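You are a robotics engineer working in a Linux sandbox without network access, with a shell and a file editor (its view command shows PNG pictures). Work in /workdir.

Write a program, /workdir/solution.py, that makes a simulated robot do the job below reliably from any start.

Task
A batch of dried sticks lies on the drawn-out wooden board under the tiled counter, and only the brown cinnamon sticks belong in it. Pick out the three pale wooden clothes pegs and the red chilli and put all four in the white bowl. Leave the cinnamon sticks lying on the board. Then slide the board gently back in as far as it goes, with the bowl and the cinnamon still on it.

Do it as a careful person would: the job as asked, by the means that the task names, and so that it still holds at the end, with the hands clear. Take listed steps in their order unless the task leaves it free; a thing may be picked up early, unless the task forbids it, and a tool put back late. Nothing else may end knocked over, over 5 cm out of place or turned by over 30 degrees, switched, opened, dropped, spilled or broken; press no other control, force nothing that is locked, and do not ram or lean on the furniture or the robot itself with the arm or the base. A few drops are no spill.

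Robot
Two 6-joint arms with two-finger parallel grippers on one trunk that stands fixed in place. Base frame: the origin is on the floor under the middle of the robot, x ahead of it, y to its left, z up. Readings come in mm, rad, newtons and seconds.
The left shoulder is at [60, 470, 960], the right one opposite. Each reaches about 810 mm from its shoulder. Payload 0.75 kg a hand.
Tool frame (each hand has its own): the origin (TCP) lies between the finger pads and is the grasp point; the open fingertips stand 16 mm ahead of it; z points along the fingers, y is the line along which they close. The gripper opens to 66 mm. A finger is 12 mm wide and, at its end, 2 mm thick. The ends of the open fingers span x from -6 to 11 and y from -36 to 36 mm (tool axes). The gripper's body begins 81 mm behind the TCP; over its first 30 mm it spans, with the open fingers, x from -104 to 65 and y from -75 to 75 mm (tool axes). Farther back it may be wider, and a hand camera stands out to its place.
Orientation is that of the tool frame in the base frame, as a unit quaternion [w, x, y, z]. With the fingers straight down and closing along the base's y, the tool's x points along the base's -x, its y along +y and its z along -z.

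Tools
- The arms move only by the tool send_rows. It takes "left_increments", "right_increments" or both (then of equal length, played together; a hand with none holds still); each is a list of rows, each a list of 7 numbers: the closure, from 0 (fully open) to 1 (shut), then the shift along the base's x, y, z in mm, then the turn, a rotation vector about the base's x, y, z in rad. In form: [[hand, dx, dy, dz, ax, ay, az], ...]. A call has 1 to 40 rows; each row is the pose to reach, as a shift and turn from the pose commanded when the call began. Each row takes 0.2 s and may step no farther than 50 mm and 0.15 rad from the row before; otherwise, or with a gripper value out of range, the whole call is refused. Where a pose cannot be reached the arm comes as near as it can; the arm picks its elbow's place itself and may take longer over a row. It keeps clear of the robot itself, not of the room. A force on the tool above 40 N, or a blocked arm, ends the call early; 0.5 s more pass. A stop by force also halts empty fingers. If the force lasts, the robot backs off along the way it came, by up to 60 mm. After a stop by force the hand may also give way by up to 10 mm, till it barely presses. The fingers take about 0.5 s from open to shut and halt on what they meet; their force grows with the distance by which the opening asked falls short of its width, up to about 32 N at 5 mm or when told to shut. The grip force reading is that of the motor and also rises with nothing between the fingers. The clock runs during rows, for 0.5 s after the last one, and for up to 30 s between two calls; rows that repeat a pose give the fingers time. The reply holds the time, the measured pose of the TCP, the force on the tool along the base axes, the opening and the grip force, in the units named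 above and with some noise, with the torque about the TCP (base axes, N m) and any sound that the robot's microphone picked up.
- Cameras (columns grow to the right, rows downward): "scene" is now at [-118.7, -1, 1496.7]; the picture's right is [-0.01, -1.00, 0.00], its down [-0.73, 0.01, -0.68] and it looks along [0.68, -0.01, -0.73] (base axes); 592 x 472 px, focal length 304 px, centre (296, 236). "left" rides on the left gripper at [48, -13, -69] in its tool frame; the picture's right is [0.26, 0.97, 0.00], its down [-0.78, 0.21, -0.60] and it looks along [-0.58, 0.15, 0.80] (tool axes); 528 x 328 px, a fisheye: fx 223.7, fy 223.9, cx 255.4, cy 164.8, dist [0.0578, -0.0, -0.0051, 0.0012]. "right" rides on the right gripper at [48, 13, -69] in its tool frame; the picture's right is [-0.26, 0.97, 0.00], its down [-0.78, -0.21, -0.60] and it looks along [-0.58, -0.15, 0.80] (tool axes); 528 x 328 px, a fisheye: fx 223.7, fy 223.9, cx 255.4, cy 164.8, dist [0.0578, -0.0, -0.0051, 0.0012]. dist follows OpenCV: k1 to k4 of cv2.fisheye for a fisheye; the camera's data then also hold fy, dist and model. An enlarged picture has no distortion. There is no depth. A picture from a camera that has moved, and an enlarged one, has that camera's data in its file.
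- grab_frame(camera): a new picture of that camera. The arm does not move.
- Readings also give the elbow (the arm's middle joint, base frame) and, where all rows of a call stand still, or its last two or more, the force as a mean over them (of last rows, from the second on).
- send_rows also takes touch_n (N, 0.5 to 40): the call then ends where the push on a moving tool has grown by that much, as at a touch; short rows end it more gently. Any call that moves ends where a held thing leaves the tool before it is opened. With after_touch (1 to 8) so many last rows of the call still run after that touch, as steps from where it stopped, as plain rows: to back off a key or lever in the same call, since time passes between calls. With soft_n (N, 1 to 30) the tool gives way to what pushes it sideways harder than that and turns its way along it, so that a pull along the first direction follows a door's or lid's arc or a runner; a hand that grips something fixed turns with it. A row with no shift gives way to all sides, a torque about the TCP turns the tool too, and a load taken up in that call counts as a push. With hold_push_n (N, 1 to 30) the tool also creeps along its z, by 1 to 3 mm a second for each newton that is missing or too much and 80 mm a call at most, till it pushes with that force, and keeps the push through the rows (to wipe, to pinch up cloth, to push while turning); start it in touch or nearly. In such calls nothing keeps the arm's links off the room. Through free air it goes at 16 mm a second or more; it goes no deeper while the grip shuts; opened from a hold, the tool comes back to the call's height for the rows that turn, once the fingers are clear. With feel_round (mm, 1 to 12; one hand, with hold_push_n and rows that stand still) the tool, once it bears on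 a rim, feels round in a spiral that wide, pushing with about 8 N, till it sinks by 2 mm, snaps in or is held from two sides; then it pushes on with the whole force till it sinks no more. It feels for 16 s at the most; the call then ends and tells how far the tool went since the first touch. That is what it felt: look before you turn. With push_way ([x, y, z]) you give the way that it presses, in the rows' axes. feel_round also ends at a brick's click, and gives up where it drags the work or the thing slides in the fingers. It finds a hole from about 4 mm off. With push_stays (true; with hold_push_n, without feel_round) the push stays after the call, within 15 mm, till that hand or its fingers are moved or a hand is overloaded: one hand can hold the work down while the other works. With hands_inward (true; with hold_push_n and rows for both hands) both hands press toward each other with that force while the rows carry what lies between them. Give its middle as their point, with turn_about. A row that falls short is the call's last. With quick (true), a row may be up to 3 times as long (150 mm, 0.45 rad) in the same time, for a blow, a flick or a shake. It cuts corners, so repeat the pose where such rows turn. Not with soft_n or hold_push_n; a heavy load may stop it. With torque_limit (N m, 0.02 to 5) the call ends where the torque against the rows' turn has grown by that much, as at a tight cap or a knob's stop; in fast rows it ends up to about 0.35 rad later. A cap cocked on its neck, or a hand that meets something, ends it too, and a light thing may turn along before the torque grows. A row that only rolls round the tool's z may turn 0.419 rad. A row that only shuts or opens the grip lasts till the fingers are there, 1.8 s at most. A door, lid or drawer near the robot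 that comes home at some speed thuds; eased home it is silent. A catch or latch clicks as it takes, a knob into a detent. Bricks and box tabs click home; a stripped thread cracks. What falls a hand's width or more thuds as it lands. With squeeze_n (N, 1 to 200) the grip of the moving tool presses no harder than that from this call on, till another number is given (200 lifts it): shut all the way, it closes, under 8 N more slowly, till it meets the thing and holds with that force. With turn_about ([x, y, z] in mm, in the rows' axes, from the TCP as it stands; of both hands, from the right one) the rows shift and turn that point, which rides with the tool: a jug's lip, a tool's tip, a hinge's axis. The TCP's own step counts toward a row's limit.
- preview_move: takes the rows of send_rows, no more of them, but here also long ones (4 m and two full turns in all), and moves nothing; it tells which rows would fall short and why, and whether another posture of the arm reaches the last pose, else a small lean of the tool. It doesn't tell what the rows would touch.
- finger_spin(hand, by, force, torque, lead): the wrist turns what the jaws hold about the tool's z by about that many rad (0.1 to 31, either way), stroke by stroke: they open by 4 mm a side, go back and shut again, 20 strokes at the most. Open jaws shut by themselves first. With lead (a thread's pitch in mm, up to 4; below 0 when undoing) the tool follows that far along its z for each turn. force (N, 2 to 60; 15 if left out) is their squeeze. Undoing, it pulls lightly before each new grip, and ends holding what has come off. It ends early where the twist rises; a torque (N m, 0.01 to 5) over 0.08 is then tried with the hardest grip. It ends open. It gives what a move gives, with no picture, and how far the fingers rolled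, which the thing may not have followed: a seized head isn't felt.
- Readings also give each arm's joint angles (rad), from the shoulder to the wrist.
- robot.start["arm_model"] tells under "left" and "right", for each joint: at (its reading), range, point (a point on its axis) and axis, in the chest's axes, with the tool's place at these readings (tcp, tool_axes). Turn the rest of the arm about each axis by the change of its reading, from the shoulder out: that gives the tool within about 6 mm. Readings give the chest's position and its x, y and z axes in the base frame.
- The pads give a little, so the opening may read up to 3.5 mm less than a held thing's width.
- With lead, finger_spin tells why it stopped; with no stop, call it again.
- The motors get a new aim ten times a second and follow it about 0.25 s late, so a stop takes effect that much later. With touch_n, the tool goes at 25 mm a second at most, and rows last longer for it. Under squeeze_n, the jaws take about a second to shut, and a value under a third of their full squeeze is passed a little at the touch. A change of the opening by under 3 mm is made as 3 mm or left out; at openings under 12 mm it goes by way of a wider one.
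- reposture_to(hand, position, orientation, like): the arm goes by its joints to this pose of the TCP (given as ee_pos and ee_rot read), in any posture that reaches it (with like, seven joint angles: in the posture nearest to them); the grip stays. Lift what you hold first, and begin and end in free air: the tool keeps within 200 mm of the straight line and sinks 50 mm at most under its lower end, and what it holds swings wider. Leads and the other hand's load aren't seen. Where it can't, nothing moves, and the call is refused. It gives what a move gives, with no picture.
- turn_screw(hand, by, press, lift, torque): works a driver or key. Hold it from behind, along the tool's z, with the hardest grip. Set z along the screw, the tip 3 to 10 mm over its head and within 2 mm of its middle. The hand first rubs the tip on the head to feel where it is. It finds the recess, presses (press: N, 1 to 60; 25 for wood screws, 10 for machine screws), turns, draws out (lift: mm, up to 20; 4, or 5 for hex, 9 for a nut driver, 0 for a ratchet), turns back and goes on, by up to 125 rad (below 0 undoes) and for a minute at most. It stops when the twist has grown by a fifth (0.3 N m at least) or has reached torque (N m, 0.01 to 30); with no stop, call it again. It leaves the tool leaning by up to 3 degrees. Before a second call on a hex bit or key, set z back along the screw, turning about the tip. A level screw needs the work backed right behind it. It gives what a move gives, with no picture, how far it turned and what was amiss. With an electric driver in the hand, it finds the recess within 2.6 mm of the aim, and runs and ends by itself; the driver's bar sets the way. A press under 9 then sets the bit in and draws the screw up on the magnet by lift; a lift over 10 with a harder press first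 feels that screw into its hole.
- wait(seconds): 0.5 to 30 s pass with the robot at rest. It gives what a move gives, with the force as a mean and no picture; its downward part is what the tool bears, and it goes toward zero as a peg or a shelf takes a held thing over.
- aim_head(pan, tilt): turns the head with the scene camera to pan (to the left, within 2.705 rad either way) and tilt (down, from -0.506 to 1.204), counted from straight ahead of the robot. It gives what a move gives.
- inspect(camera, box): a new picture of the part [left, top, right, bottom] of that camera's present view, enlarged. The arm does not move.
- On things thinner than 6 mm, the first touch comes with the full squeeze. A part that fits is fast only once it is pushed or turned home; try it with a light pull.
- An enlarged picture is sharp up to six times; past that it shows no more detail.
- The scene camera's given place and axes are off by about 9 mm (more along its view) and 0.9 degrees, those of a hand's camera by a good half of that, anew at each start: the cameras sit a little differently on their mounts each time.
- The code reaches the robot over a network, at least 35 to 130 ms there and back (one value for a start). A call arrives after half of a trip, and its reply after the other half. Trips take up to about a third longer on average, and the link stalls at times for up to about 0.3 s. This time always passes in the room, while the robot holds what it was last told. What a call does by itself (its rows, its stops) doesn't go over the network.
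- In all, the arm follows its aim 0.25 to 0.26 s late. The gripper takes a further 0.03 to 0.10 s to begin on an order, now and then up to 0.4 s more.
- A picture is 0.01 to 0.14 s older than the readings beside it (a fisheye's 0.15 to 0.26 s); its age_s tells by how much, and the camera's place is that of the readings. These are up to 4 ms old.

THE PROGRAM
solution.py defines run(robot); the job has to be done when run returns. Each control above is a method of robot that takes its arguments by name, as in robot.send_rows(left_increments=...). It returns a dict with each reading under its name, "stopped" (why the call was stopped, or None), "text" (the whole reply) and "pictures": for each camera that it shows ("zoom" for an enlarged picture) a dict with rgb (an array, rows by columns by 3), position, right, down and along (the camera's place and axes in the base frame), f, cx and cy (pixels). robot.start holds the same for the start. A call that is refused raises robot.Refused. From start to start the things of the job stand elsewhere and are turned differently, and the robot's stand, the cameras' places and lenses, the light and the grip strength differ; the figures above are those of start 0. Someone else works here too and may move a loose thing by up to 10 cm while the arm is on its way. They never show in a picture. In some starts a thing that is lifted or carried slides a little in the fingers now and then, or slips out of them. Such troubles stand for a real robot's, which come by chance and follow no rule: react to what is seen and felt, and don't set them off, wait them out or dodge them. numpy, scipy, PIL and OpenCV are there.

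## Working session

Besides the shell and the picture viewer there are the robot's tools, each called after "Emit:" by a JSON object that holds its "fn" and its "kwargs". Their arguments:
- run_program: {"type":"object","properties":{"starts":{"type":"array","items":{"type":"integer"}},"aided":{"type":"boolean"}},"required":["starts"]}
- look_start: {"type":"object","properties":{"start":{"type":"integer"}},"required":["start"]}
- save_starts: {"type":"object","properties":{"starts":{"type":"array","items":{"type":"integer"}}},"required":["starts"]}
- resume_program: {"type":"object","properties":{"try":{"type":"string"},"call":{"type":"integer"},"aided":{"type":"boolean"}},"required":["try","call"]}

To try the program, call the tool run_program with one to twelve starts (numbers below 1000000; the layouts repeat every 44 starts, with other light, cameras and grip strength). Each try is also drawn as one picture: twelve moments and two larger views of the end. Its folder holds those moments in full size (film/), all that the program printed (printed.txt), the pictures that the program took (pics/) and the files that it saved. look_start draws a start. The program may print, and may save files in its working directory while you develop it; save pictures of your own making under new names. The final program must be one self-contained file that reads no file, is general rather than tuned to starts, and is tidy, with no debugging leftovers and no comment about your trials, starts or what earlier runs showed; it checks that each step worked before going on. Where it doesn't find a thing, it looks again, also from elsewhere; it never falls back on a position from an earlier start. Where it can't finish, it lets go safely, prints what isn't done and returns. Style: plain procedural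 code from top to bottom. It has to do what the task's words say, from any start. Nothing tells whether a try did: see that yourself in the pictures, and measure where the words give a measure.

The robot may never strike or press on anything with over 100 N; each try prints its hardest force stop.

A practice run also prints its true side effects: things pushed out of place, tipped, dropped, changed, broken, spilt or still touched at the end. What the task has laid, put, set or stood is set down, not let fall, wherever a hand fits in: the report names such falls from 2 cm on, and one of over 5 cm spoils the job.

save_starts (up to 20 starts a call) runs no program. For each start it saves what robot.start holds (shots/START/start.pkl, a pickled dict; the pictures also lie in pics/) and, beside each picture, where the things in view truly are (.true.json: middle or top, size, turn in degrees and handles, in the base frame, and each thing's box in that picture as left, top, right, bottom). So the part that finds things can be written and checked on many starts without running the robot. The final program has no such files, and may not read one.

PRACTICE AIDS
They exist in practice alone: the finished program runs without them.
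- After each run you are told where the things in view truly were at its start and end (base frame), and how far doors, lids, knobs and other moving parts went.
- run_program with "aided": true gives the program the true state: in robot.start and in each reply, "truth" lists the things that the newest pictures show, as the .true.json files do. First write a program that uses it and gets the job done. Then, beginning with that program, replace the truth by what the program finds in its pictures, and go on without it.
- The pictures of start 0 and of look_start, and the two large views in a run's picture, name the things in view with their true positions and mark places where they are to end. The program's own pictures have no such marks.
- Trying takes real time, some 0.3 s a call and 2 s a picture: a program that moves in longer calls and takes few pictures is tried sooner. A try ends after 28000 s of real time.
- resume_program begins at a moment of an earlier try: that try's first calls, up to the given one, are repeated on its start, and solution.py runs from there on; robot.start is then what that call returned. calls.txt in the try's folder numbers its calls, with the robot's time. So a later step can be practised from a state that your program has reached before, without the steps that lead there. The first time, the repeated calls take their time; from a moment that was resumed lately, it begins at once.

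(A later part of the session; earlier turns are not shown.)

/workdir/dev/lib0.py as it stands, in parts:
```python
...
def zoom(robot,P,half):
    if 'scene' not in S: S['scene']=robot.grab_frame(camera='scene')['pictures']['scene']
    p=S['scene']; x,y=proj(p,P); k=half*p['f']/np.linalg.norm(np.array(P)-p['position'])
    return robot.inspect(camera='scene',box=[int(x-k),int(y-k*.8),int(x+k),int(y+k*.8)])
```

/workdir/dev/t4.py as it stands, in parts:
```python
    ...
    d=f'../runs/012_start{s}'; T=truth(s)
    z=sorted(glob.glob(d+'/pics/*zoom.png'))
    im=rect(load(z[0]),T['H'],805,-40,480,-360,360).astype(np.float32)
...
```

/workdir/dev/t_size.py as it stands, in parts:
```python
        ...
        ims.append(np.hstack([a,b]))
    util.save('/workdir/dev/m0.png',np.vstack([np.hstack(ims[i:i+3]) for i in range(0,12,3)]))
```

Emit:
{"fn": "run_program", "kwargs": {"starts": [565829,212235,131188,66491,641497,925713,835040,919861,909965,178190,712765,149544], "aided": false}}

```text
start 565829: the program ran to its end; ended at 337 s after 223 calls; force stops 0; side effects: none; picture: runs/041_start565829/film.png
truly, at the start (base frame, mm): dried chilli middle [412.0, 118.0, 806.0], turned -45.0 degrees; soup bowl middle [535.0, 59.0, 830.0], turned -45.0 degrees; dolly peg middle [436.0, 172.0, 805.0], turned -45.0 degrees; dolly peg middle [533.0, 199.0, 805.0], turned 44.0 degrees; dolly peg middle [638.0, -102.0, 805.0], turned 130.0 degrees; pull-out board middle [763.0, 179.0, 786.0], slid to 200.0 (shut 0.0, open 200.0); cinnamon stick middle [648.0, -40.0, 804.0], turned -45.0 degrees; cinnamon stick middle [684.0, -5.0, 804.0], turned -45.0 degrees
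truly, at the end (base frame, mm): dried chilli middle [716.0, 222.0, 811.0], turned -55.0 degrees; soup bowl middle [714.0, 223.0, 830.0], turned -53.0 degrees; dolly peg middle [718.0, 228.0, 822.0], turned -42.0 degrees; dolly peg middle [718.0, 232.0, 833.0], turned 136.0 degrees; dolly peg middle [714.0, 216.0, 838.0], turned -140.0 degrees; pull-out board middle [961.0, 377.0, 786.0], slid to -79.4 (shut 0.0, open 200.0)
truly, parts that move: pull-out board slides from 0 (shut) to 200 (open) mm: 200 at the start, -79.4 to 200 on the way, -79.4 at the end
The board is in as far as the bowl allows, about 38 mm short of its own stop.

start 212235: the program ran to its end; ended at 321 s after 224 calls; force stops 0; side effects: none; picture: runs/041_start212235/film.png
truly, at the start (base frame, mm): dried chilli middle [437.0, 40.0, 806.0], turned -45.0 degrees; soup bowl middle [560.0, -20.0, 830.0], turned -45.0 degrees; dolly peg middle [461.0, 93.0, 805.0], turned -45.0 degrees; dolly peg middle [625.0, 93.0, 805.0], turned 145.0 degrees; dolly peg middle [654.0, -138.0, 805.0], turned -50.0 degrees; pull-out board middle [763.0, 179.0, 786.0], slid to 200.0 (shut 0.0, open 200.0)
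truly, at the end (base frame, mm): dried chilli middle [751.0, 183.0, 810.0], turned -50.0 degrees; soup bowl middle [755.0, 184.0, 830.0], turned -53.0 degrees; dolly peg middle [757.0, 185.0, 822.0], turned -46.0 degrees; dolly peg middle [759.0, 175.0, 833.0], turned 141.0 degrees; dolly peg middle [748.0, 184.0, 843.0], turned 47.0 degrees; pull-out board middle [990.0, 406.0, 786.0], slid to -120.0 (shut 0.0, open 200.0)
truly, parts that move: pull-out board slides from 0 (shut) to 200 (open) mm: 200 at the start, -120 to 200 on the way, -120 at the end

start 131188: the program ran to its end; ended at 280 s after 185 calls; force stops 0; side effects: none; picture: runs/041_start131188/film.png
truly, at the start (base frame, mm): dried chilli middle [427.0, 55.0, 806.0], turned -61.0 degrees; soup bowl middle [510.0, -70.0, 830.0], turned -58.0 degrees; dolly peg middle [599.0, 81.0, 805.0], turned -160.0 degrees; dolly peg middle [536.0, 168.0, 805.0], turned -45.0 degrees; dolly peg middle [647.0, -118.0, 805.0], turned 77.0 degrees; pull-out board middle [728.0, 144.0, 786.0], slid to 200.0 (shut 0.0, open 200.0)
truly, at the end (base frame, mm): dried chilli middle [708.0, 144.0, 810.0], turned -36.0 degrees; soup bowl middle [709.0, 144.0, 830.0], turned -48.0 degrees; dolly peg middle [705.0, 146.0, 833.0], turned 154.0 degrees; dolly peg middle [707.0, 132.0, 833.0], turned -27.0 degrees; dolly peg middle [709.0, 144.0, 822.0], turned 61.0 degrees; pull-out board middle [954.0, 370.0, 786.0], slid to -120.0 (shut 0.0, open 200.0)
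truly, parts that move: pull-out board slides from 0 (shut) to 200 (open) mm: 200 at the start, -120 to 200 on the way, -120 at the end

start 66491: the program ran to its end; ended at 348 s after 222 calls; force stops 0; side effects: none; picture: runs/041_start66491/film.png
truly, at the start (base frame, mm): dried chilli middle [460.0, -3.0, 806.0], turned -42.0 degrees; soup bowl middle [623.0, 36.0, 830.0], turned -59.0 degrees; dolly peg middle [400.0, 78.0, 805.0], turned -27.0 degrees; dolly peg middle [530.0, 162.0, 805.0], turned -45.0 degrees; dolly peg middle [535.0, -75.0, 805.0], turned -40.0 degrees; pull-out board middle [728.0, 144.0, 786.0], slid to 200.0 (shut 0.0, open 200.0)
truly, at the end (base frame, mm): dried chilli middle [637.0, 69.0, 810.0], turned -33.0 degrees; soup bowl middle [641.0, 73.0, 830.0], turned -54.0 degrees; dolly peg middle [645.0, 79.0, 822.0], turned -39.0 degrees; dolly peg middle [636.0, 68.0, 823.0], turned -37.0 degrees; dolly peg middle [640.0, 64.0, 834.0], turned -41.0 degrees; pull-out board middle [884.0, 300.0, 786.0], slid to -21.1 (shut 0.0, open 200.0)
truly, parts that move: pull-out board slides from 0 (shut) to 200 (open) mm: 200 at the start, -21.1 to 200 on the way, -21.1 at the end
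The board is in as far as the bowl allows, about 100 mm short of its own stop.

start 641497: the program ran to its end; ended at 344 s after 232 calls; force stops 0; side effects: none; picture: runs/041_start641497/film.png
truly, at the start (base frame, mm): dried chilli middle [483.0, 91.0, 806.0], turned 139.0 degrees; soup bowl middle [690.0, 110.0, 830.0], turned -45.0 degrees; dolly peg middle [496.0, 180.0, 805.0], turned 127.0 degrees; dolly peg middle [626.0, 259.0, 805.0], turned -45.0 degrees; dolly peg middle [682.0, -120.0, 805.0], turned 95.0 degrees; pull-out board middle [763.0, 179.0, 786.0], slid to 200.0 (shut 0.0, open 200.0)
truly, at the end (base frame, mm): dried chilli middle [702.0, 147.0, 810.0], turned 151.0 degrees; soup bowl middle [705.0, 151.0, 830.0], turned -40.0 degrees; dolly peg middle [702.0, 147.0, 822.0], turned 141.0 degrees; dolly peg middle [707.0, 147.0, 833.0], turned -35.0 degrees; dolly peg middle [699.0, 143.0, 843.0], turned 45.0 degrees; pull-out board middle [957.0, 373.0, 786.0], slid to -74.3 (shut 0.0, open 200.0)
truly, parts that move: pull-out board slides from 0 (shut) to 200 (open) mm: 200 at the start, -74.3 to 200 on the way, -74.3 at the end
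The board is in as far as the bowl allows, about 44 mm short of its own stop.

start 925713: the program ran to its end; ended at 331 s after 215 calls; force stops 0; side effects: none; picture: runs/041_start925713/film.png
truly, at the start (base frame, mm): dried chilli middle [594.0, 56.0, 806.0], turned 116.0 degrees; soup bowl middle [537.0, -37.0, 830.0], turned 135.0 degrees; dolly peg middle [397.0, 40.0, 805.0], turned -121.0 degrees; dolly peg middle [485.0, 127.0, 805.0], turned -66.0 degrees; dolly peg middle [651.0, -144.0, 805.0], turned -129.0 degrees; pull-out board middle [728.0, 144.0, 786.0], slid to 200.0 (shut 0.0, open 200.0)
truly, at the end (base frame, mm): dried chilli middle [734.0, 137.0, 836.0], turned 143.0 degrees; soup bowl middle [721.0, 147.0, 830.0], turned 137.0 degrees; dolly peg middle [726.0, 152.0, 819.0], turned -133.0 degrees; dolly peg middle [715.0, 137.0, 836.0], turned -45.0 degrees; dolly peg middle [725.0, 146.0, 829.0], turned -133.0 degrees; pull-out board middle [939.0, 355.0, 786.0], slid to -98.7 (shut 0.0, open 200.0)
truly, parts that move: pull-out board slides from 0 (shut) to 200 (open) mm: 200 at the start, -98.7 to 200 on the way, -98.7 at the end
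The board is in as far as the bowl allows, about 21 mm short of its own stop.

start 835040: the program ran to its end; ended at 314 s after 205 calls; force stops 0; side effects: none; picture: runs/041_start835040/film.png
truly, at the start (base frame, mm): dried chilli middle [434.0, 101.0, 806.0], turned 22.0 degrees; soup bowl middle [540.0, -45.0, 830.0], turned 41.0 degrees; dolly peg middle [471.0, 153.0, 805.0], turned 124.0 degrees; dolly peg middle [528.0, 161.0, 805.0], turned -45.0 degrees; dolly peg middle [665.0, -185.0, 805.0], turned -141.0 degrees; pull-out board middle [728.0, 144.0, 786.0], slid to 200.0 (shut 0.0, open 200.0)
truly, at the end (base frame, mm): dried chilli middle [723.0, 144.0, 810.0], turned 46.0 degrees; soup bowl middle [723.0, 145.0, 830.0], turned 45.0 degrees; dolly peg middle [724.0, 151.0, 833.0], turned 168.0 degrees; dolly peg middle [717.0, 137.0, 832.0], turned -21.0 degrees; dolly peg middle [727.0, 142.0, 822.0], turned -127.0 degrees; pull-out board middle [941.0, 357.0, 786.0], slid to -101.7 (shut 0.0, open 200.0)
truly, parts that move: pull-out board slides from 0 (shut) to 200 (open) mm: 200 at the start, -101.7 to 200 on the way, -101.7 at the end
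The board is in as far as the bowl allows, about 20 mm short of its own stop.

start 919861: the program ran to its end; ended at 307 s after 201 calls; force stops 0; side effects: none; picture: runs/041_start919861/film.png
truly, at the start (base frame, mm): dried chilli middle [594.0, 56.0, 806.0], turned 116.0 degrees; soup bowl middle [537.0, -37.0, 830.0], turned 135.0 degrees; dolly peg middle [397.0, 40.0, 805.0], turned -121.0 degrees; dolly peg middle [485.0, 127.0, 805.0], turned -66.0 degrees; dolly peg middle [651.0, -144.0, 805.0], turned -129.0 degrees; pull-out board middle [728.0, 144.0, 786.0], slid to 200.0 (shut 0.0, open 200.0); cinnamon stick middle [701.0, -91.0, 804.0], turned -45.0 degrees
truly, at the end (base frame, mm): dried chilli middle [724.0, 149.0, 810.0], turned 132.0 degrees; soup bowl middle [723.0, 150.0, 830.0], turned 138.0 degrees; dolly peg middle [725.0, 150.0, 822.0], turned -131.0 degrees; dolly peg middle [727.0, 147.0, 833.0], turned -42.0 degrees; dolly peg middle [715.0, 159.0, 823.0], turned -133.0 degrees; pull-out board middle [940.0, 356.0, 786.0], slid to -99.9 (shut 0.0, open 200.0)
truly, parts that move: pull-out board slides from 0 (shut) to 200 (open) mm: 200 at the start, -99.9 to 200 on the way, -99.9 at the end
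The board is in as far as the bowl allows, about 20 mm short of its own stop.

start 909965: the program ran to its end; ended at 431 s after 264 calls; force stops 0; side effects: none; picture: runs/041_start909965/film.png
truly, at the start (base frame, mm): dried chilli middle [487.0, 46.0, 806.0], turned 46.0 degrees; soup bowl middle [615.0, -48.0, 830.0], turned 54.0 degrees; dolly peg middle [501.0, 117.0, 805.0], turned -38.0 degrees; dolly peg middle [593.0, 91.0, 805.0], turned 49.0 degrees; dolly peg middle [706.0, -169.0, 805.0], turned -45.0 degrees; pull-out board middle [763.0, 179.0, 786.0], slid to 200.0 (shut 0.0, open 200.0)
truly, at the end (base frame, mm): soup bowl middle [792.0, 141.0, 830.0], turned 50.0 degrees; dolly peg middle [783.0, 151.0, 823.0], turned 31.0 degrees; dolly peg middle [784.0, 137.0, 833.0], turned 39.0 degrees; pull-out board middle [976.0, 392.0, 786.0], slid to -100.8 (shut 0.0, open 200.0)
truly, parts that move: pull-out board slides from 0 (shut) to 200 (open) mm: 200 at the start, -100.8 to 200 on the way, -100.8 at the end
The board is in as far as the bowl allows, about 19 mm short of its own stop.

start 178190: the program ran to its end; ended at 318 s after 213 calls; force stops 0; side effects: none; picture: runs/041_start178190/film.png
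truly, at the start (base frame, mm): dried chilli middle [431.0, 96.0, 806.0], turned 88.0 degrees; soup bowl middle [559.0, 47.0, 830.0], turned -143.0 degrees; dolly peg middle [453.0, 156.0, 805.0], turned -45.0 degrees; dolly peg middle [505.0, 195.0, 805.0], turned -120.0 degrees; dolly peg middle [591.0, -72.0, 805.0], turned 44.0 degrees; pull-out board middle [763.0, 179.0, 786.0], slid to 200.0 (shut 0.0, open 200.0); cinnamon stick middle [665.0, -57.0, 804.0], turned -45.0 degrees; cinnamon stick middle [700.0, -21.0, 804.0], turned -45.0 degrees
truly, at the end (base frame, mm): dried chilli middle [736.0, 207.0, 810.0], turned 140.0 degrees; soup bowl middle [733.0, 207.0, 830.0], turned -138.0 degrees; dolly peg middle [738.0, 208.0, 833.0], turned -38.0 degrees; dolly peg middle [735.0, 210.0, 822.0], turned -38.0 degrees; dolly peg middle [742.0, 213.0, 843.0], turned 47.0 degrees; pull-out board middle [956.0, 372.0, 786.0], slid to -72.5 (shut 0.0, open 200.0)
truly, parts that move: pull-out board slides from 0 (shut) to 200 (open) mm: 200 at the start, -72.5 to 200 on the way, -72.5 at the end
The board is in as far as the bowl allows, about 48 mm short of its own stop.

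start 712765: the program ran to its end; ended at 454 s after 295 calls; force stops 0; side effects: none; picture: runs/041_start712765/film.png
truly, at the start (base frame, mm): dried chilli middle [461.0, 152.0, 806.0], turned -100.0 degrees; soup bowl middle [682.0, 102.0, 830.0], turned -45.0 degrees; dolly peg middle [583.0, 215.0, 805.0], turned -45.0 degrees; dolly peg middle [618.0, 250.0, 805.0], turned -45.0 degrees; dolly peg middle [718.0, -93.0, 805.0], turned 80.0 degrees; pull-out board middle [728.0, 144.0, 786.0], slid to 200.0 (shut 0.0, open 200.0)
truly, at the end (base frame, mm): dried chilli middle [707.0, 119.0, 810.0], turned -32.0 degrees; soup bowl middle [710.0, 125.0, 830.0], turned -40.0 degrees; dolly peg middle [706.0, 119.0, 822.0], turned -31.0 degrees; dolly peg middle [706.0, 134.0, 819.0], turned -33.0 degrees; dolly peg middle [714.0, 125.0, 832.0], turned 44.0 degrees; pull-out board middle [954.0, 370.0, 786.0], slid to -120.0 (shut 0.0, open 200.0)
truly, parts that move: pull-out board slides from 0 (shut) to 200 (open) mm: 200 at the start, -120 to 200 on the way, -120 at the end

start 149544: the program ran to its end; ended at 323 s after 206 calls; force stops 0; side effects: dried chilli was let fall 3 cm into its place; picture: runs/041_start149544/film.png
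truly, at the start (base frame, mm): dried chilli middle [449.0, -23.0, 806.0], turned 9.0 degrees; soup bowl middle [612.0, 24.0, 830.0], turned 123.0 degrees; dolly peg middle [442.0, 81.0, 805.0], turned 123.0 degrees; dolly peg middle [535.0, 167.0, 805.0], turned -45.0 degrees; dolly peg middle [615.0, -164.0, 805.0], turned -125.0 degrees; pull-out board middle [728.0, 144.0, 786.0], slid to 200.0 (shut 0.0, open 200.0)
truly, at the end (base frame, mm): dried chilli middle [629.0, 55.0, 810.0], turned -32.0 degrees; soup bowl middle [634.0, 63.0, 830.0], turned 131.0 degrees; dolly peg middle [631.0, 58.0, 822.0], turned 157.0 degrees; dolly peg middle [644.0, 68.0, 819.0], turned -27.0 degrees; dolly peg middle [651.0, 38.0, 831.0], turned -173.0 degrees; pull-out board middle [873.0, 289.0, 786.0], slid to -4.5 (shut 0.0, open 200.0)
truly, parts that move: pull-out board slides from 0 (shut) to 200 (open) mm: 200 at the start, -4.5 to 200 on the way, -4.5 at the end
The board is in as far as the bowl allows, about 113 mm short of its own stop.
```

```bash
cd /workdir; cat > dev/t_ends.py <<'EOF'
import glob,cv2,numpy as np,json,sys,os,importlib.util
sys.dont_write_bytecode=True
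sp=importlib.util.spec_from_file_location('s','solution.py'); s=importlib.util.module_from_spec(sp); sp.loader.exec_module(s)
tiles=[]
for d in sorted(glob.glob(f'runs/{sys.argv[1]}_*'),key=os.path.getmtime):
    fs=sorted(glob.glob(d+'/pics/*zoom.png'))
    im=cv2.imread(fs[-1]); b=im.astype(int)
    white=((b.min(2)>150)&(b.max(2)-b.min(2)<45)).astype(np.float32)
    sc=cv2.blur(white,(61,51)); sc[:40]=0; sc[260:]=0; sc[:,:150]=0
    y,x=np.unravel_index(sc.argmax(),sc.shape)
    crop=cv2.resize(cv2.getRectSubPix(im,(130,130),(float(x),float(y))),(260,260),interpolation=cv2.INTER_CUBIC)
    small=cv2.resize(im[:330],(int(im.shape[1]*260/330),260),interpolation=cv2.INTER_AREA)[:,:466]
    small=np.pad(small,((0,0),(0,466-small.shape[1]),(0,0)))
    t=np.hstack([small,crop]); cv2.putText(t,d.split('start')[1],(4,250),0,0.6,(0,255,255),2); tiles.append(t)
tiles+=[tiles[0]*0]*(-len(tiles)%2)
cv2.imwrite('dev/m0.png',np.vstack([np.hstack(tiles[i:i+2]) for i in range(0,len(tiles),2)]))
EOF
python3 dev/t_ends.py 041; grep -c . runs/041_start909965/calls.txt; cat runs/041_start909965/printed.txt
```

```text
264
The board is in as far as the bowl allows, about 19 mm short of its own stop.
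```

View /workdir/dev/m0.png

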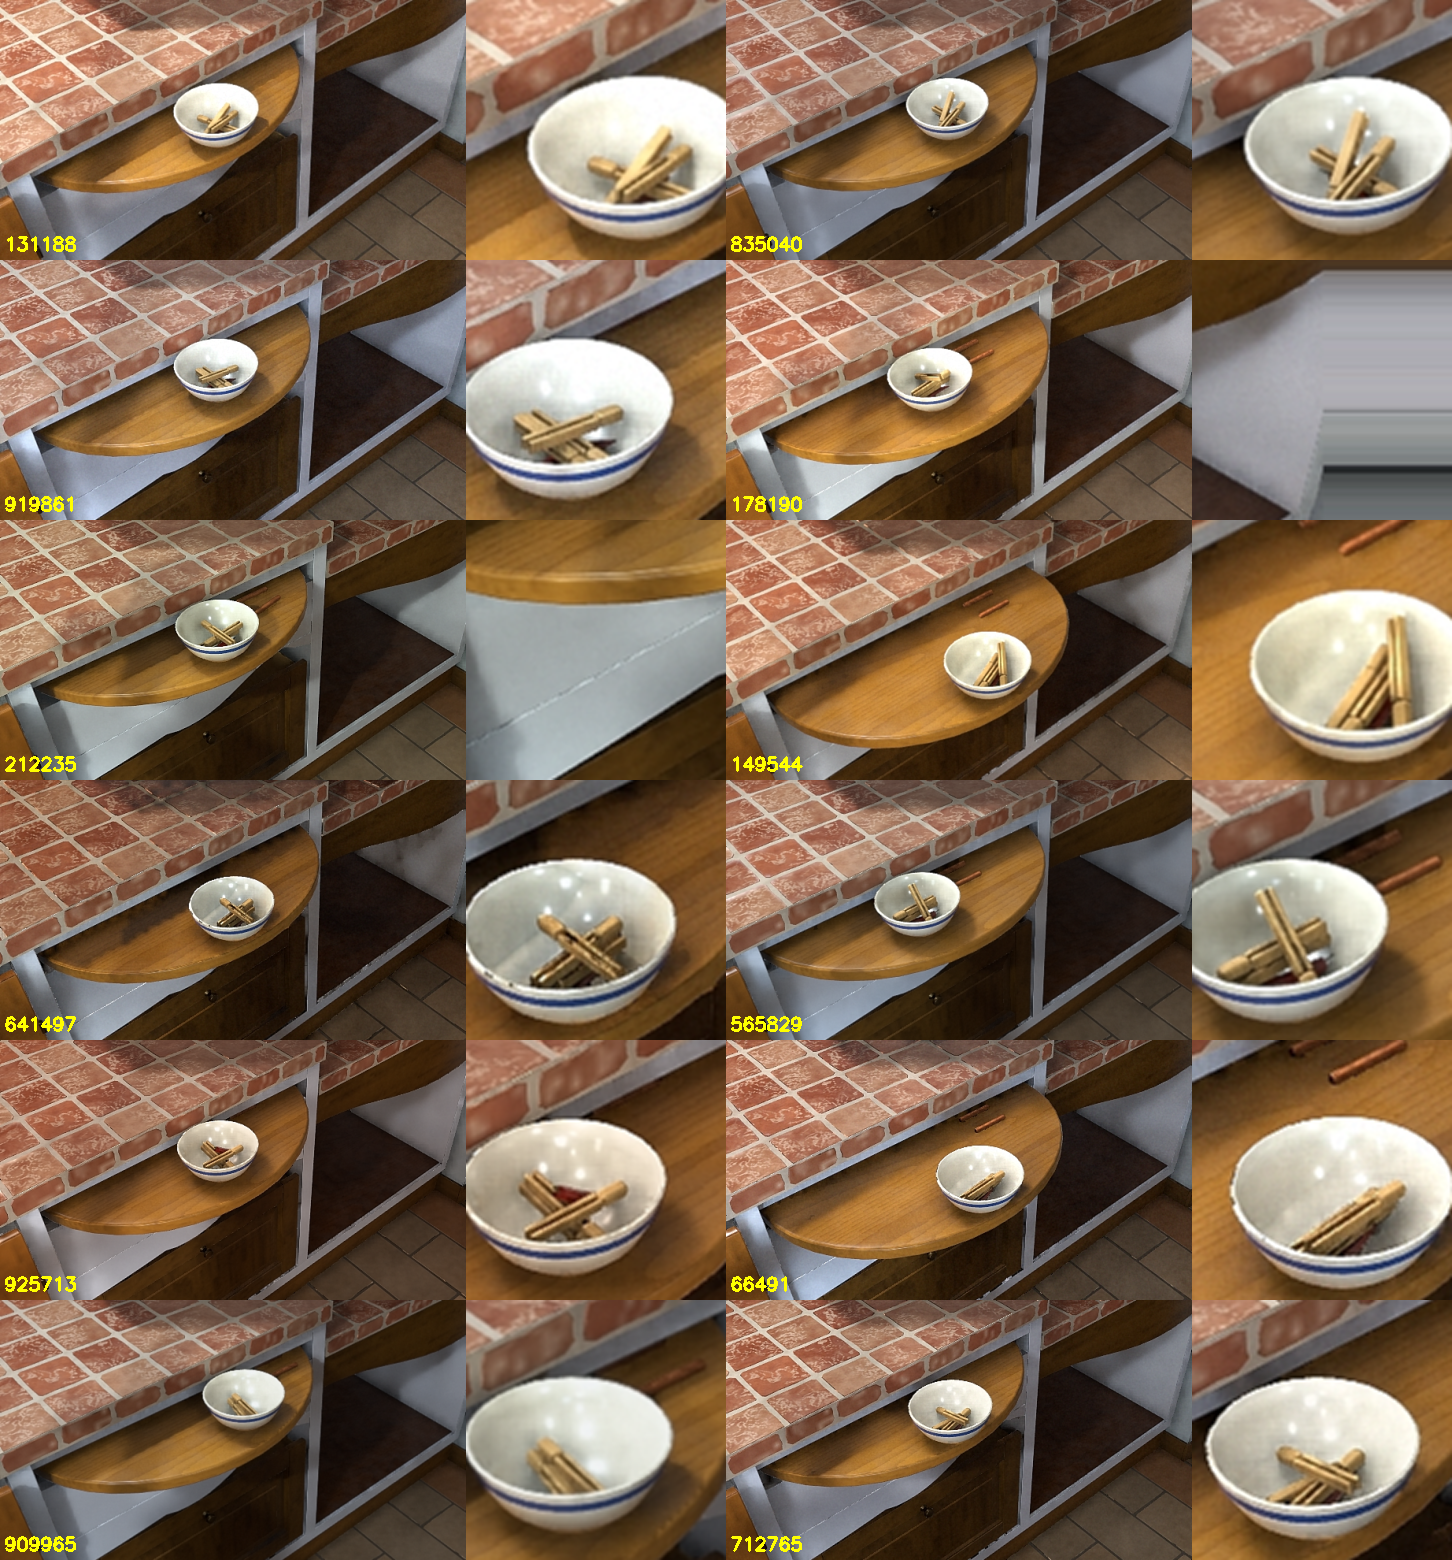

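```bash
cd /workdir; head -c 400 runs/041_start909965/calls.txt; echo; cat > dev/t_pre.py <<'EOF'
import glob,cv2,numpy as np,sys,os,re
tiles=[]
for d in sorted(glob.glob(f'runs/{sys.argv[1]}_*'),key=os.path.getmtime):
    fs=sorted(glob.glob(d+'/pics/*.png'))
    last_hand=max(i for i,f in enumerate(fs) if False) if False else None
    zs=[f for f in fs if f.endswith('zoom.png')]
    n=[int(os.path.basename(f)[:3]) for f in zs]
    k=max(i for i in range(1,len(n)) if n[i]==n[i-1]+1)     # the last of the surveys before the push
    im=cv2.imread(zs[k]); t=cv2.resize(im[40:420,40:590],(484,334),interpolation=cv2.INTER_AREA)
    cv2.putText(t,d.split('start')[1],(4,324),0,0.6,(0,255,255),2); tiles.append(t)
tiles+=[tiles[0]*0]*(-len(tiles)%3)
cv2.imwrite('dev/m0.png',np.vstack([np.hstack(tiles[i:i+3]) for i in range(0,len(tiles),3)]))
EOF
python3 dev/t_pre.py 041; ls runs/041_start909965/pics | grep png | tail -45 | tr '\n' ' '
```

```text
1 2.6 s send_rows
2 5.0 s send_rows
3 6.3 s aim_head
4 6.4 s grab_frame
5 6.6 s inspect
6 7.2 s inspect
7 14.8 s send_rows
8 15.0 s grab_frame
9 17.0 s send_rows
10 17.1 s grab_frame
11 19.1 s send_rows
12 20.4 s send_rows
13 24.0 s send_rows
14 24.1 s inspect
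15 31.2 s send_rows
16 31.4 s grab_frame
17 34.0 s send_rows
18 34.1 s grab_frame
19 36.1 s send_rows
20 36.2 s grab_frame
21 38.2 s send_r
089_left.png 114_zoom.png 116_right.png 119_right.png 121_right.png 134_right.png 137_right.png 150_zoom.png 153_left.png 155_left.png 157_left.png 179_zoom.png 181_right.png 183_right.png 186_right.png 198_right.png 201_right.png 215_zoom.png 217_right.png 220_right.png 222_right.png 239_right.png 242_right.png 254_zoom.png 255_zoom.png 256_zoom.png 257_zoom.png 265_zoom.png 267_zoom.png 269_zoom.png 271_zoom.png 273_zoom.png 275_zoom.png 277_zoom.png 280_zoom.png 282_zoom.png 284_zoom.png 286_zoom.png 288_zoom.png 290_zoom.png 292_zoom.png 294_zoom.png 296_zoom.png 298_zoom.png 303_zoom.png 
```

View /workdir/dev/m0.png

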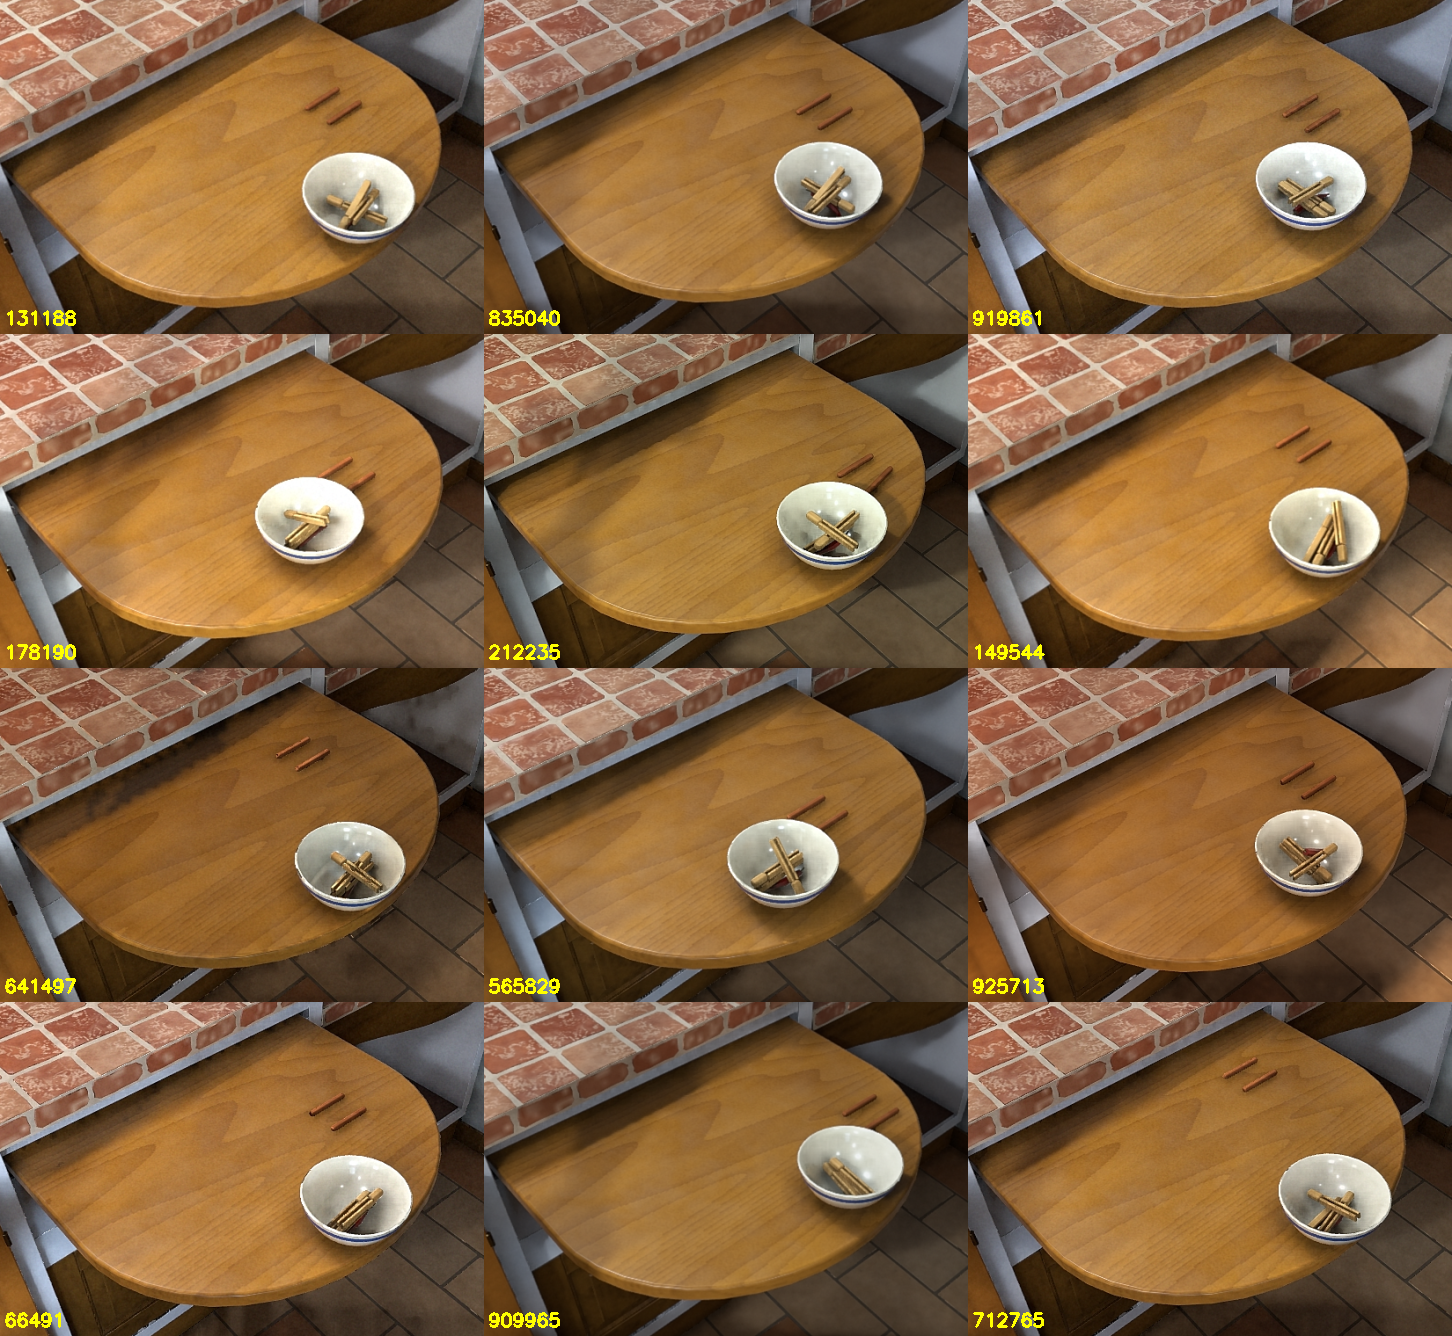

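```bash
cd /workdir; python3 - <<'EOF'
import cv2,numpy as np,glob
d='runs/041_start909965/pics/'
zs=[f for f in sorted(glob.glob(d+'*zoom.png')) if int(f[len(d):len(d)+3])<=254]
print([z[-12:] for z in zs])
t=[]
for f in zs[-6:]:
    im=cv2.imread(f); c=cv2.resize(im[160:300,420:560],(264,264),interpolation=cv2.INTER_CUBIC); cv2.putText(c,f[-12:-9],(4,20),0,0.6,(0,255,255),2); t.append(c)
top=np.hstack(t)
bot=np.hstack([cv2.imread(d+n+'_right.png') for n in ('137','201','242')])
cv2.imwrite('dev/m0.png',np.vstack([top,bot]))
EOF
```

```text
['006_zoom.png', '007_zoom.png', '017_zoom.png', '055_zoom.png', '080_zoom.png', '081_zoom.png', '114_zoom.png', '150_zoom.png', '179_zoom.png', '215_zoom.png', '254_zoom.png']
```

View /workdir/dev/m0.png

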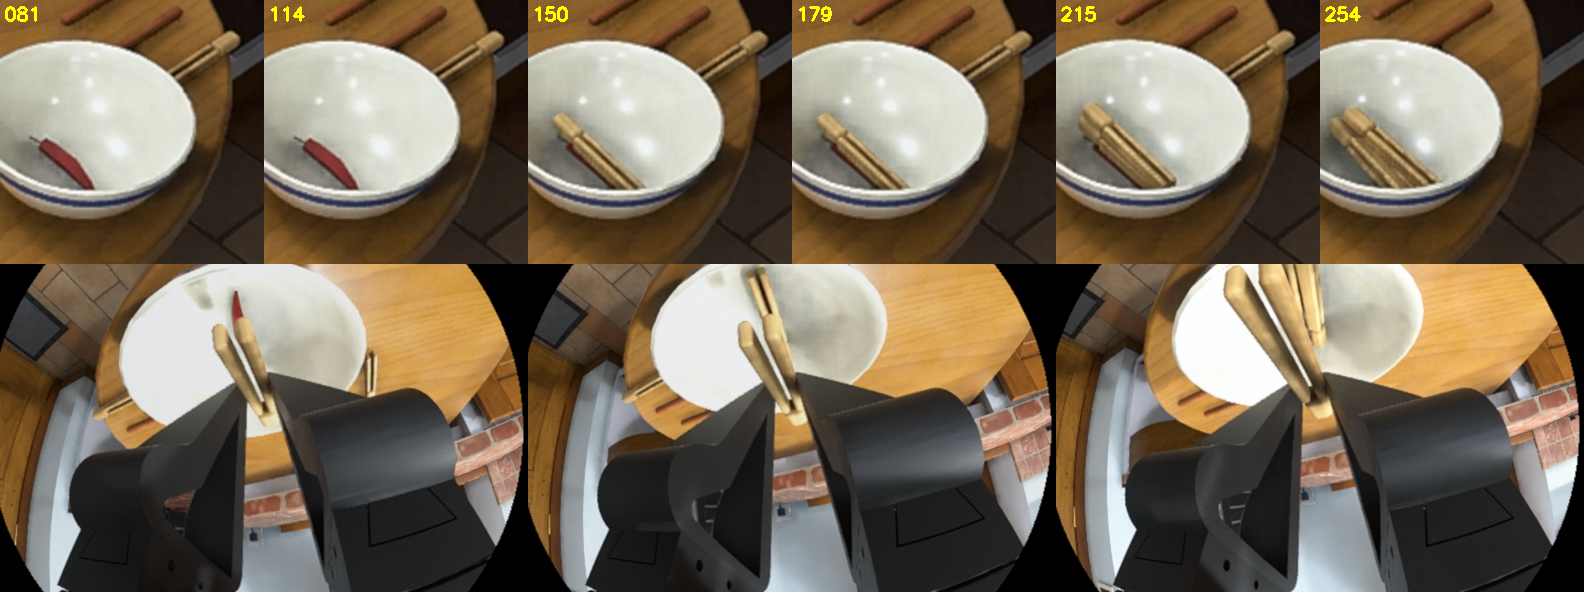

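Emit:
{"fn": "run_program", "kwargs": {"starts": [504159,645184,270016,726588,487946,714975,533690,472530,31254,321593,815878,811370], "aided": false}}

```text
start 504159: the program ran to its end; ended at 325 s after 222 calls; force stops 0; side effects: none; picture: runs/042_start504159/film.png
truly, at the start (base frame, mm): dried chilli middle [460.0, -3.0, 806.0], turned -42.0 degrees; soup bowl middle [623.0, 36.0, 830.0], turned -59.0 degrees; dolly peg middle [400.0, 78.0, 805.0], turned -27.0 degrees; dolly peg middle [530.0, 162.0, 805.0], turned -45.0 degrees; dolly peg middle [535.0, -75.0, 805.0], turned -40.0 degrees; pull-out board middle [728.0, 144.0, 786.0], slid to 200.0 (shut 0.0, open 200.0)
truly, at the end (base frame, mm): dried chilli middle [637.0, 74.0, 810.0], turned -19.0 degrees; soup bowl middle [635.0, 76.0, 830.0], turned -46.0 degrees; dolly peg middle [626.0, 67.0, 822.0], turned -21.0 degrees; dolly peg middle [636.0, 78.0, 822.0], turned -19.0 degrees; dolly peg middle [634.0, 54.0, 827.0], turned -17.0 degrees; pull-out board middle [886.0, 302.0, 786.0], slid to -24.1 (shut 0.0, open 200.0)
truly, parts that move: pull-out board slides from 0 (shut) to 200 (open) mm: 200 at the start, -24.1 to 200 on the way, -24.1 at the end
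The board is in as far as the bowl allows, about 95 mm short of its own stop.

start 645184: the program ran to its end; ended at 391 s after 248 calls; force stops 0; side effects: none; picture: runs/042_start645184/film.png
truly, at the start (base frame, mm): dried chilli middle [527.0, 49.0, 806.0], turned -147.0 degrees; soup bowl middle [682.0, 102.0, 830.0], turned -45.0 degrees; dolly peg middle [583.0, 215.0, 805.0], turned -45.0 degrees; dolly peg middle [618.0, 250.0, 805.0], turned -45.0 degrees; dolly peg middle [670.0, -64.0, 805.0], turned 98.0 degrees; pull-out board middle [728.0, 144.0, 786.0], slid to 200.0 (shut 0.0, open 200.0)
truly, at the end (base frame, mm): soup bowl middle [717.0, 125.0, 830.0], turned -53.0 degrees; dolly peg middle [713.0, 117.0, 821.0], turned -35.0 degrees; dolly peg middle [722.0, 130.0, 822.0], turned -35.0 degrees; dolly peg middle [709.0, 121.0, 833.0], turned 144.0 degrees; pull-out board middle [949.0, 365.0, 786.0], slid to -112.5 (shut 0.0, open 200.0)
truly, parts that move: pull-out board slides from 0 (shut) to 200 (open) mm: 200 at the start, -112.5 to 200 on the way, -112.5 at the end

start 270016: the program ran to its end; ended at 344 s after 214 calls; force stops 0; side effects: none; picture: runs/042_start270016/film.png
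truly, at the start (base frame, mm): dried chilli middle [449.0, -23.0, 806.0], turned 9.0 degrees; soup bowl middle [612.0, 24.0, 830.0], turned 123.0 degrees; dolly peg middle [442.0, 81.0, 805.0], turned 123.0 degrees; dolly peg middle [535.0, 167.0, 805.0], turned -45.0 degrees; dolly peg middle [615.0, -164.0, 805.0], turned -125.0 degrees; pull-out board middle [728.0, 144.0, 786.0], slid to 200.0 (shut 0.0, open 200.0)
truly, at the end (base frame, mm): dried chilli middle [724.0, 145.0, 810.0], turned -25.0 degrees; soup bowl middle [726.0, 149.0, 830.0], turned 137.0 degrees; dolly peg middle [728.0, 154.0, 822.0], turned 156.0 degrees; dolly peg middle [731.0, 166.0, 826.0], turned -24.0 degrees; dolly peg middle [735.0, 142.0, 832.0], turned -140.0 degrees; pull-out board middle [872.0, 288.0, 786.0], slid to -4.1 (shut 0.0, open 200.0)
truly, parts that move: pull-out board slides from 0 (shut) to 200 (open) mm: 200 at the start, -4.1 to 200 on the way, -4.1 at the end
The board is in as far as the bowl allows, about 118 mm short of its own stop.

start 726588: the program ran to its end; ended at 444 s after 273 calls; force stops 2, the hardest at 40 N; side effects: none; picture: runs/042_start726588/film.png
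truly, at the start (base frame, mm): dried chilli middle [519.0, 162.0, 806.0], turned -61.0 degrees; soup bowl middle [573.0, -6.0, 830.0], turned 45.0 degrees; dolly peg middle [431.0, 140.0, 805.0], turned -145.0 degrees; dolly peg middle [576.0, 208.0, 805.0], turned -45.0 degrees; dolly peg middle [672.0, -114.0, 805.0], turned 79.0 degrees; pull-out board middle [763.0, 179.0, 786.0], slid to 200.0 (shut 0.0, open 200.0)
truly, at the end (base frame, mm): dried chilli middle [747.0, 183.0, 810.0], turned -37.0 degrees; soup bowl middle [747.0, 187.0, 830.0], turned 53.0 degrees; dolly peg middle [747.0, 184.0, 822.0], turned -34.0 degrees; dolly peg middle [743.0, 185.0, 833.0], turned -30.0 degrees; dolly peg middle [746.0, 197.0, 839.0], turned 29.0 degrees; pull-out board middle [975.0, 391.0, 786.0], slid to -99.9 (shut 0.0, open 200.0)
truly, parts that move: pull-out board slides from 0 (shut) to 200 (open) mm: 200 at the start, -99.9 to 200 on the way, -99.9 at the end
The board is in as far as the bowl allows, about 19 mm short of its own stop.

start 487946: the program ran to its end; ended at 298 s after 195 calls; force stops 0; side effects: none; picture: runs/042_start487946/film.png
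truly, at the start (base frame, mm): dried chilli middle [466.0, 88.0, 806.0], turned -138.0 degrees; soup bowl middle [596.0, 22.0, 830.0], turned 43.0 degrees; dolly peg middle [525.0, 223.0, 805.0], turned 164.0 degrees; dolly peg middle [598.0, 231.0, 805.0], turned -45.0 degrees; dolly peg middle [684.0, -148.0, 805.0], turned 136.0 degrees; pull-out board middle [763.0, 179.0, 786.0], slid to 200.0 (shut 0.0, open 200.0)
truly, at the end (base frame, mm): dried chilli middle [756.0, 188.0, 810.0], turned 144.0 degrees; soup bowl middle [751.0, 186.0, 830.0], turned 51.0 degrees; dolly peg middle [753.0, 187.0, 822.0], turned 144.0 degrees; dolly peg middle [754.0, 188.0, 833.0], turned -35.0 degrees; dolly peg middle [755.0, 192.0, 843.0], turned -131.0 degrees; pull-out board middle [948.0, 364.0, 786.0], slid to -61.3 (shut 0.0, open 200.0)
truly, parts that move: pull-out board slides from 0 (shut) to 200 (open) mm: 200 at the start, -61.3 to 200 on the way, -61.3 at the end
The board is in as far as the bowl allows, about 58 mm short of its own stop.

start 714975: the program ran to its end; ended at 324 s after 215 calls; force stops 0; side effects: none; picture: runs/042_start714975/film.png
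truly, at the start (base frame, mm): dried chilli middle [361.0, 89.0, 806.0], turned -27.0 degrees; soup bowl middle [601.0, 92.0, 830.0], turned -45.0 degrees; dolly peg middle [414.0, 149.0, 805.0], turned -80.0 degrees; dolly peg middle [537.0, 241.0, 805.0], turned -45.0 degrees; dolly peg middle [677.0, -119.0, 805.0], turned -121.0 degrees; pull-out board middle [693.0, 180.0, 786.0], slid to 200.0 (shut 0.0, open 200.0)
truly, at the end (base frame, mm): dried chilli middle [633.0, 116.0, 810.0], turned -32.0 degrees; soup bowl middle [636.0, 119.0, 830.0], turned -38.0 degrees; dolly peg middle [634.0, 116.0, 822.0], turned -30.0 degrees; dolly peg middle [633.0, 119.0, 833.0], turned -32.0 degrees; dolly peg middle [628.0, 114.0, 844.0], turned -131.0 degrees; pull-out board middle [873.0, 360.0, 786.0], slid to -54.7 (shut 0.0, open 200.0)
truly, parts that move: pull-out board slides from 0 (shut) to 200 (open) mm: 200 at the start, -54.7 to 200 on the way, -54.7 at the end
The board is in as far as the bowl allows, about 67 mm short of its own stop.

start 533690: the program ran to its end; ended at 312 s after 204 calls; force stops 0; side effects: none; picture: runs/042_start533690/film.png
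truly, at the start (base frame, mm): dried chilli middle [402.0, 32.0, 806.0], turned 8.0 degrees; soup bowl middle [537.0, 94.0, 830.0], turned 142.0 degrees; dolly peg middle [358.0, 127.0, 805.0], turned -36.0 degrees; dolly peg middle [405.0, 183.0, 805.0], turned -52.0 degrees; dolly peg middle [685.0, -112.0, 805.0], turned -122.0 degrees; pull-out board middle [693.0, 179.0, 786.0], slid to 200.0 (shut 0.0, open 200.0); cinnamon stick middle [595.0, -58.0, 804.0], turned -45.0 degrees; cinnamon stick middle [631.0, -23.0, 804.0], turned -45.0 degrees
truly, at the end (base frame, mm): dried chilli middle [654.0, 209.0, 810.0], turned -41.0 degrees; soup bowl middle [656.0, 209.0, 830.0], turned 140.0 degrees; dolly peg middle [652.0, 211.0, 833.0], turned -40.0 degrees; dolly peg middle [656.0, 208.0, 822.0], turned -45.0 degrees; dolly peg middle [646.0, 206.0, 842.0], turned -130.0 degrees; pull-out board middle [837.0, 323.0, 786.0], slid to -3.6 (shut 0.0, open 200.0)
truly, parts that move: pull-out board slides from 0 (shut) to 200 (open) mm: 200 at the start, -3.6 to 200 on the way, -3.6 at the end
The board is in as far as the bowl allows, about 115 mm short of its own stop.

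start 472530: the program ran to its end; ended at 278 s after 183 calls; force stops 0; side effects: none; picture: runs/042_start472530/film.png
truly, at the start (base frame, mm): dried chilli middle [402.0, 32.0, 806.0], turned 8.0 degrees; soup bowl middle [537.0, 94.0, 830.0], turned 142.0 degrees; dolly peg middle [358.0, 127.0, 805.0], turned -36.0 degrees; dolly peg middle [405.0, 183.0, 805.0], turned -52.0 degrees; dolly peg middle [685.0, -112.0, 805.0], turned -122.0 degrees; pull-out board middle [693.0, 179.0, 786.0], slid to 200.0 (shut 0.0, open 200.0); cinnamon stick middle [595.0, -58.0, 804.0], turned -45.0 degrees
truly, at the end (base frame, mm): dried chilli middle [646.0, 207.0, 810.0], turned -26.0 degrees; soup bowl middle [645.0, 211.0, 830.0], turned 154.0 degrees; dolly peg middle [641.0, 210.0, 833.0], turned -26.0 degrees; dolly peg middle [643.0, 207.0, 822.0], turned -26.0 degrees; dolly peg middle [642.0, 213.0, 843.0], turned -120.0 degrees; pull-out board middle [837.0, 324.0, 786.0], slid to -4.6 (shut 0.0, open 200.0)
truly, parts that move: pull-out board slides from 0 (shut) to 200 (open) mm: 200 at the start, -4.6 to 200 on the way, -4.6 at the end
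The board is in as far as the bowl allows, about 115 mm short of its own stop.

start 31254: the program ran to its end; ended at 310 s after 199 calls; force stops 0; side effects: none; picture: runs/042_start31254/film.png
truly, at the start (base frame, mm): dried chilli middle [402.0, 32.0, 806.0], turned 8.0 degrees; soup bowl middle [537.0, 94.0, 830.0], turned 142.0 degrees; dolly peg middle [358.0, 127.0, 805.0], turned -36.0 degrees; dolly peg middle [405.0, 183.0, 805.0], turned -52.0 degrees; dolly peg middle [685.0, -112.0, 805.0], turned -122.0 degrees; pull-out board middle [693.0, 179.0, 786.0], slid to 200.0 (shut 0.0, open 200.0); cinnamon stick middle [595.0, -58.0, 804.0], turned -45.0 degrees; cinnamon stick middle [631.0, -23.0, 804.0], turned -45.0 degrees
truly, at the end (base frame, mm): dried chilli middle [658.0, 215.0, 810.0], turned -31.0 degrees; soup bowl middle [658.0, 215.0, 830.0], turned 143.0 degrees; dolly peg middle [659.0, 216.0, 822.0], turned -29.0 degrees; dolly peg middle [654.0, 222.0, 833.0], turned -36.0 degrees; dolly peg middle [652.0, 211.0, 841.0], turned -127.0 degrees; pull-out board middle [839.0, 326.0, 786.0], slid to -6.8 (shut 0.0, open 200.0)
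truly, parts that move: pull-out board slides from 0 (shut) to 200 (open) mm: 200 at the start, -6.8 to 200 on the way, -6.8 at the end
The board is in as far as the bowl allows, about 113 mm short of its own stop.

start 321593: the program ran to its end; ended at 409 s after 259 calls; force stops 0; side effects: none; picture: runs/042_start321593/film.png
truly, at the start (base frame, mm): dried chilli middle [594.0, 56.0, 806.0], turned 116.0 degrees; soup bowl middle [537.0, -37.0, 830.0], turned 135.0 degrees; dolly peg middle [397.0, 40.0, 805.0], turned -121.0 degrees; dolly peg middle [485.0, 127.0, 805.0], turned -66.0 degrees; dolly peg middle [651.0, -144.0, 805.0], turned -129.0 degrees; pull-out board middle [728.0, 144.0, 786.0], slid to 200.0 (shut 0.0, open 200.0)
truly, at the end (base frame, mm): dried chilli middle [723.0, 147.0, 810.0], turned 128.0 degrees; soup bowl middle [720.0, 147.0, 830.0], turned 134.0 degrees; dolly peg middle [724.0, 144.0, 842.0], turned -50.0 degrees; dolly peg middle [725.0, 147.0, 831.0], turned -55.0 degrees; dolly peg middle [716.0, 153.0, 822.0], turned -138.0 degrees; pull-out board middle [938.0, 354.0, 786.0], slid to -97.6 (shut 0.0, open 200.0)
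truly, parts that move: pull-out board slides from 0 (shut) to 200 (open) mm: 200 at the start, -97.6 to 200 on the way, -97.6 at the end
The board is in as far as the bowl allows, about 23 mm short of its own stop.

start 815878: the program ran to its end; ended at 302 s after 198 calls; force stops 0; side effects: none; picture: runs/042_start815878/film.png
truly, at the start (base frame, mm): dried chilli middle [466.0, 88.0, 806.0], turned -138.0 degrees; soup bowl middle [596.0, 22.0, 830.0], turned 43.0 degrees; dolly peg middle [525.0, 223.0, 805.0], turned 164.0 degrees; dolly peg middle [598.0, 231.0, 805.0], turned -45.0 degrees; dolly peg middle [684.0, -148.0, 805.0], turned 136.0 degrees; pull-out board middle [763.0, 179.0, 786.0], slid to 200.0 (shut 0.0, open 200.0)
truly, at the end (base frame, mm): dried chilli middle [751.0, 180.0, 810.0], turned 139.0 degrees; soup bowl middle [752.0, 184.0, 830.0], turned 42.0 degrees; dolly peg middle [752.0, 184.0, 822.0], turned 140.0 degrees; dolly peg middle [745.0, 190.0, 833.0], turned -41.0 degrees; dolly peg middle [750.0, 188.0, 843.0], turned -137.0 degrees; pull-out board middle [947.0, 363.0, 786.0], slid to -59.5 (shut 0.0, open 200.0)
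truly, parts that move: pull-out board slides from 0 (shut) to 200 (open) mm: 200 at the start, -59.5 to 200 on the way, -59.5 at the end
The board is in as far as the bowl allows, about 57 mm short of its own stop.

start 811370: the program ran to its end; ended at 327 s after 212 calls; force stops 0; side effects: none; picture: runs/042_start811370/film.png
truly, at the start (base frame, mm): dried chilli middle [396.0, 37.0, 806.0], turned -17.0 degrees; soup bowl middle [619.0, 30.0, 830.0], turned -57.0 degrees; dolly peg middle [419.0, 127.0, 805.0], turned 113.0 degrees; dolly peg middle [471.0, 197.0, 805.0], turned -34.0 degrees; dolly peg middle [588.0, -152.0, 805.0], turned 93.0 degrees; pull-out board middle [693.0, 179.0, 786.0], slid to 200.0 (shut 0.0, open 200.0); cinnamon stick middle [671.0, -134.0, 804.0], turned -45.0 degrees; cinnamon stick middle [706.0, -98.0, 804.0], turned -45.0 degrees
truly, at the end (base frame, mm): dried chilli middle [649.0, 56.0, 810.0], turned -46.0 degrees; soup bowl middle [654.0, 60.0, 830.0], turned -64.0 degrees; dolly peg middle [648.0, 53.0, 823.0], turned 143.0 degrees; dolly peg middle [655.0, 63.0, 822.0], turned -36.0 degrees; dolly peg middle [656.0, 63.0, 834.0], turned 42.0 degrees; pull-out board middle [853.0, 339.0, 786.0], slid to -26.5 (shut 0.0, open 200.0)
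truly, parts that move: pull-out board slides from 0 (shut) to 200 (open) mm: 200 at the start, -26.5 to 200 on the way, -26.5 at the end
The board is in as far as the bowl allows, about 97 mm short of its own stop.
```

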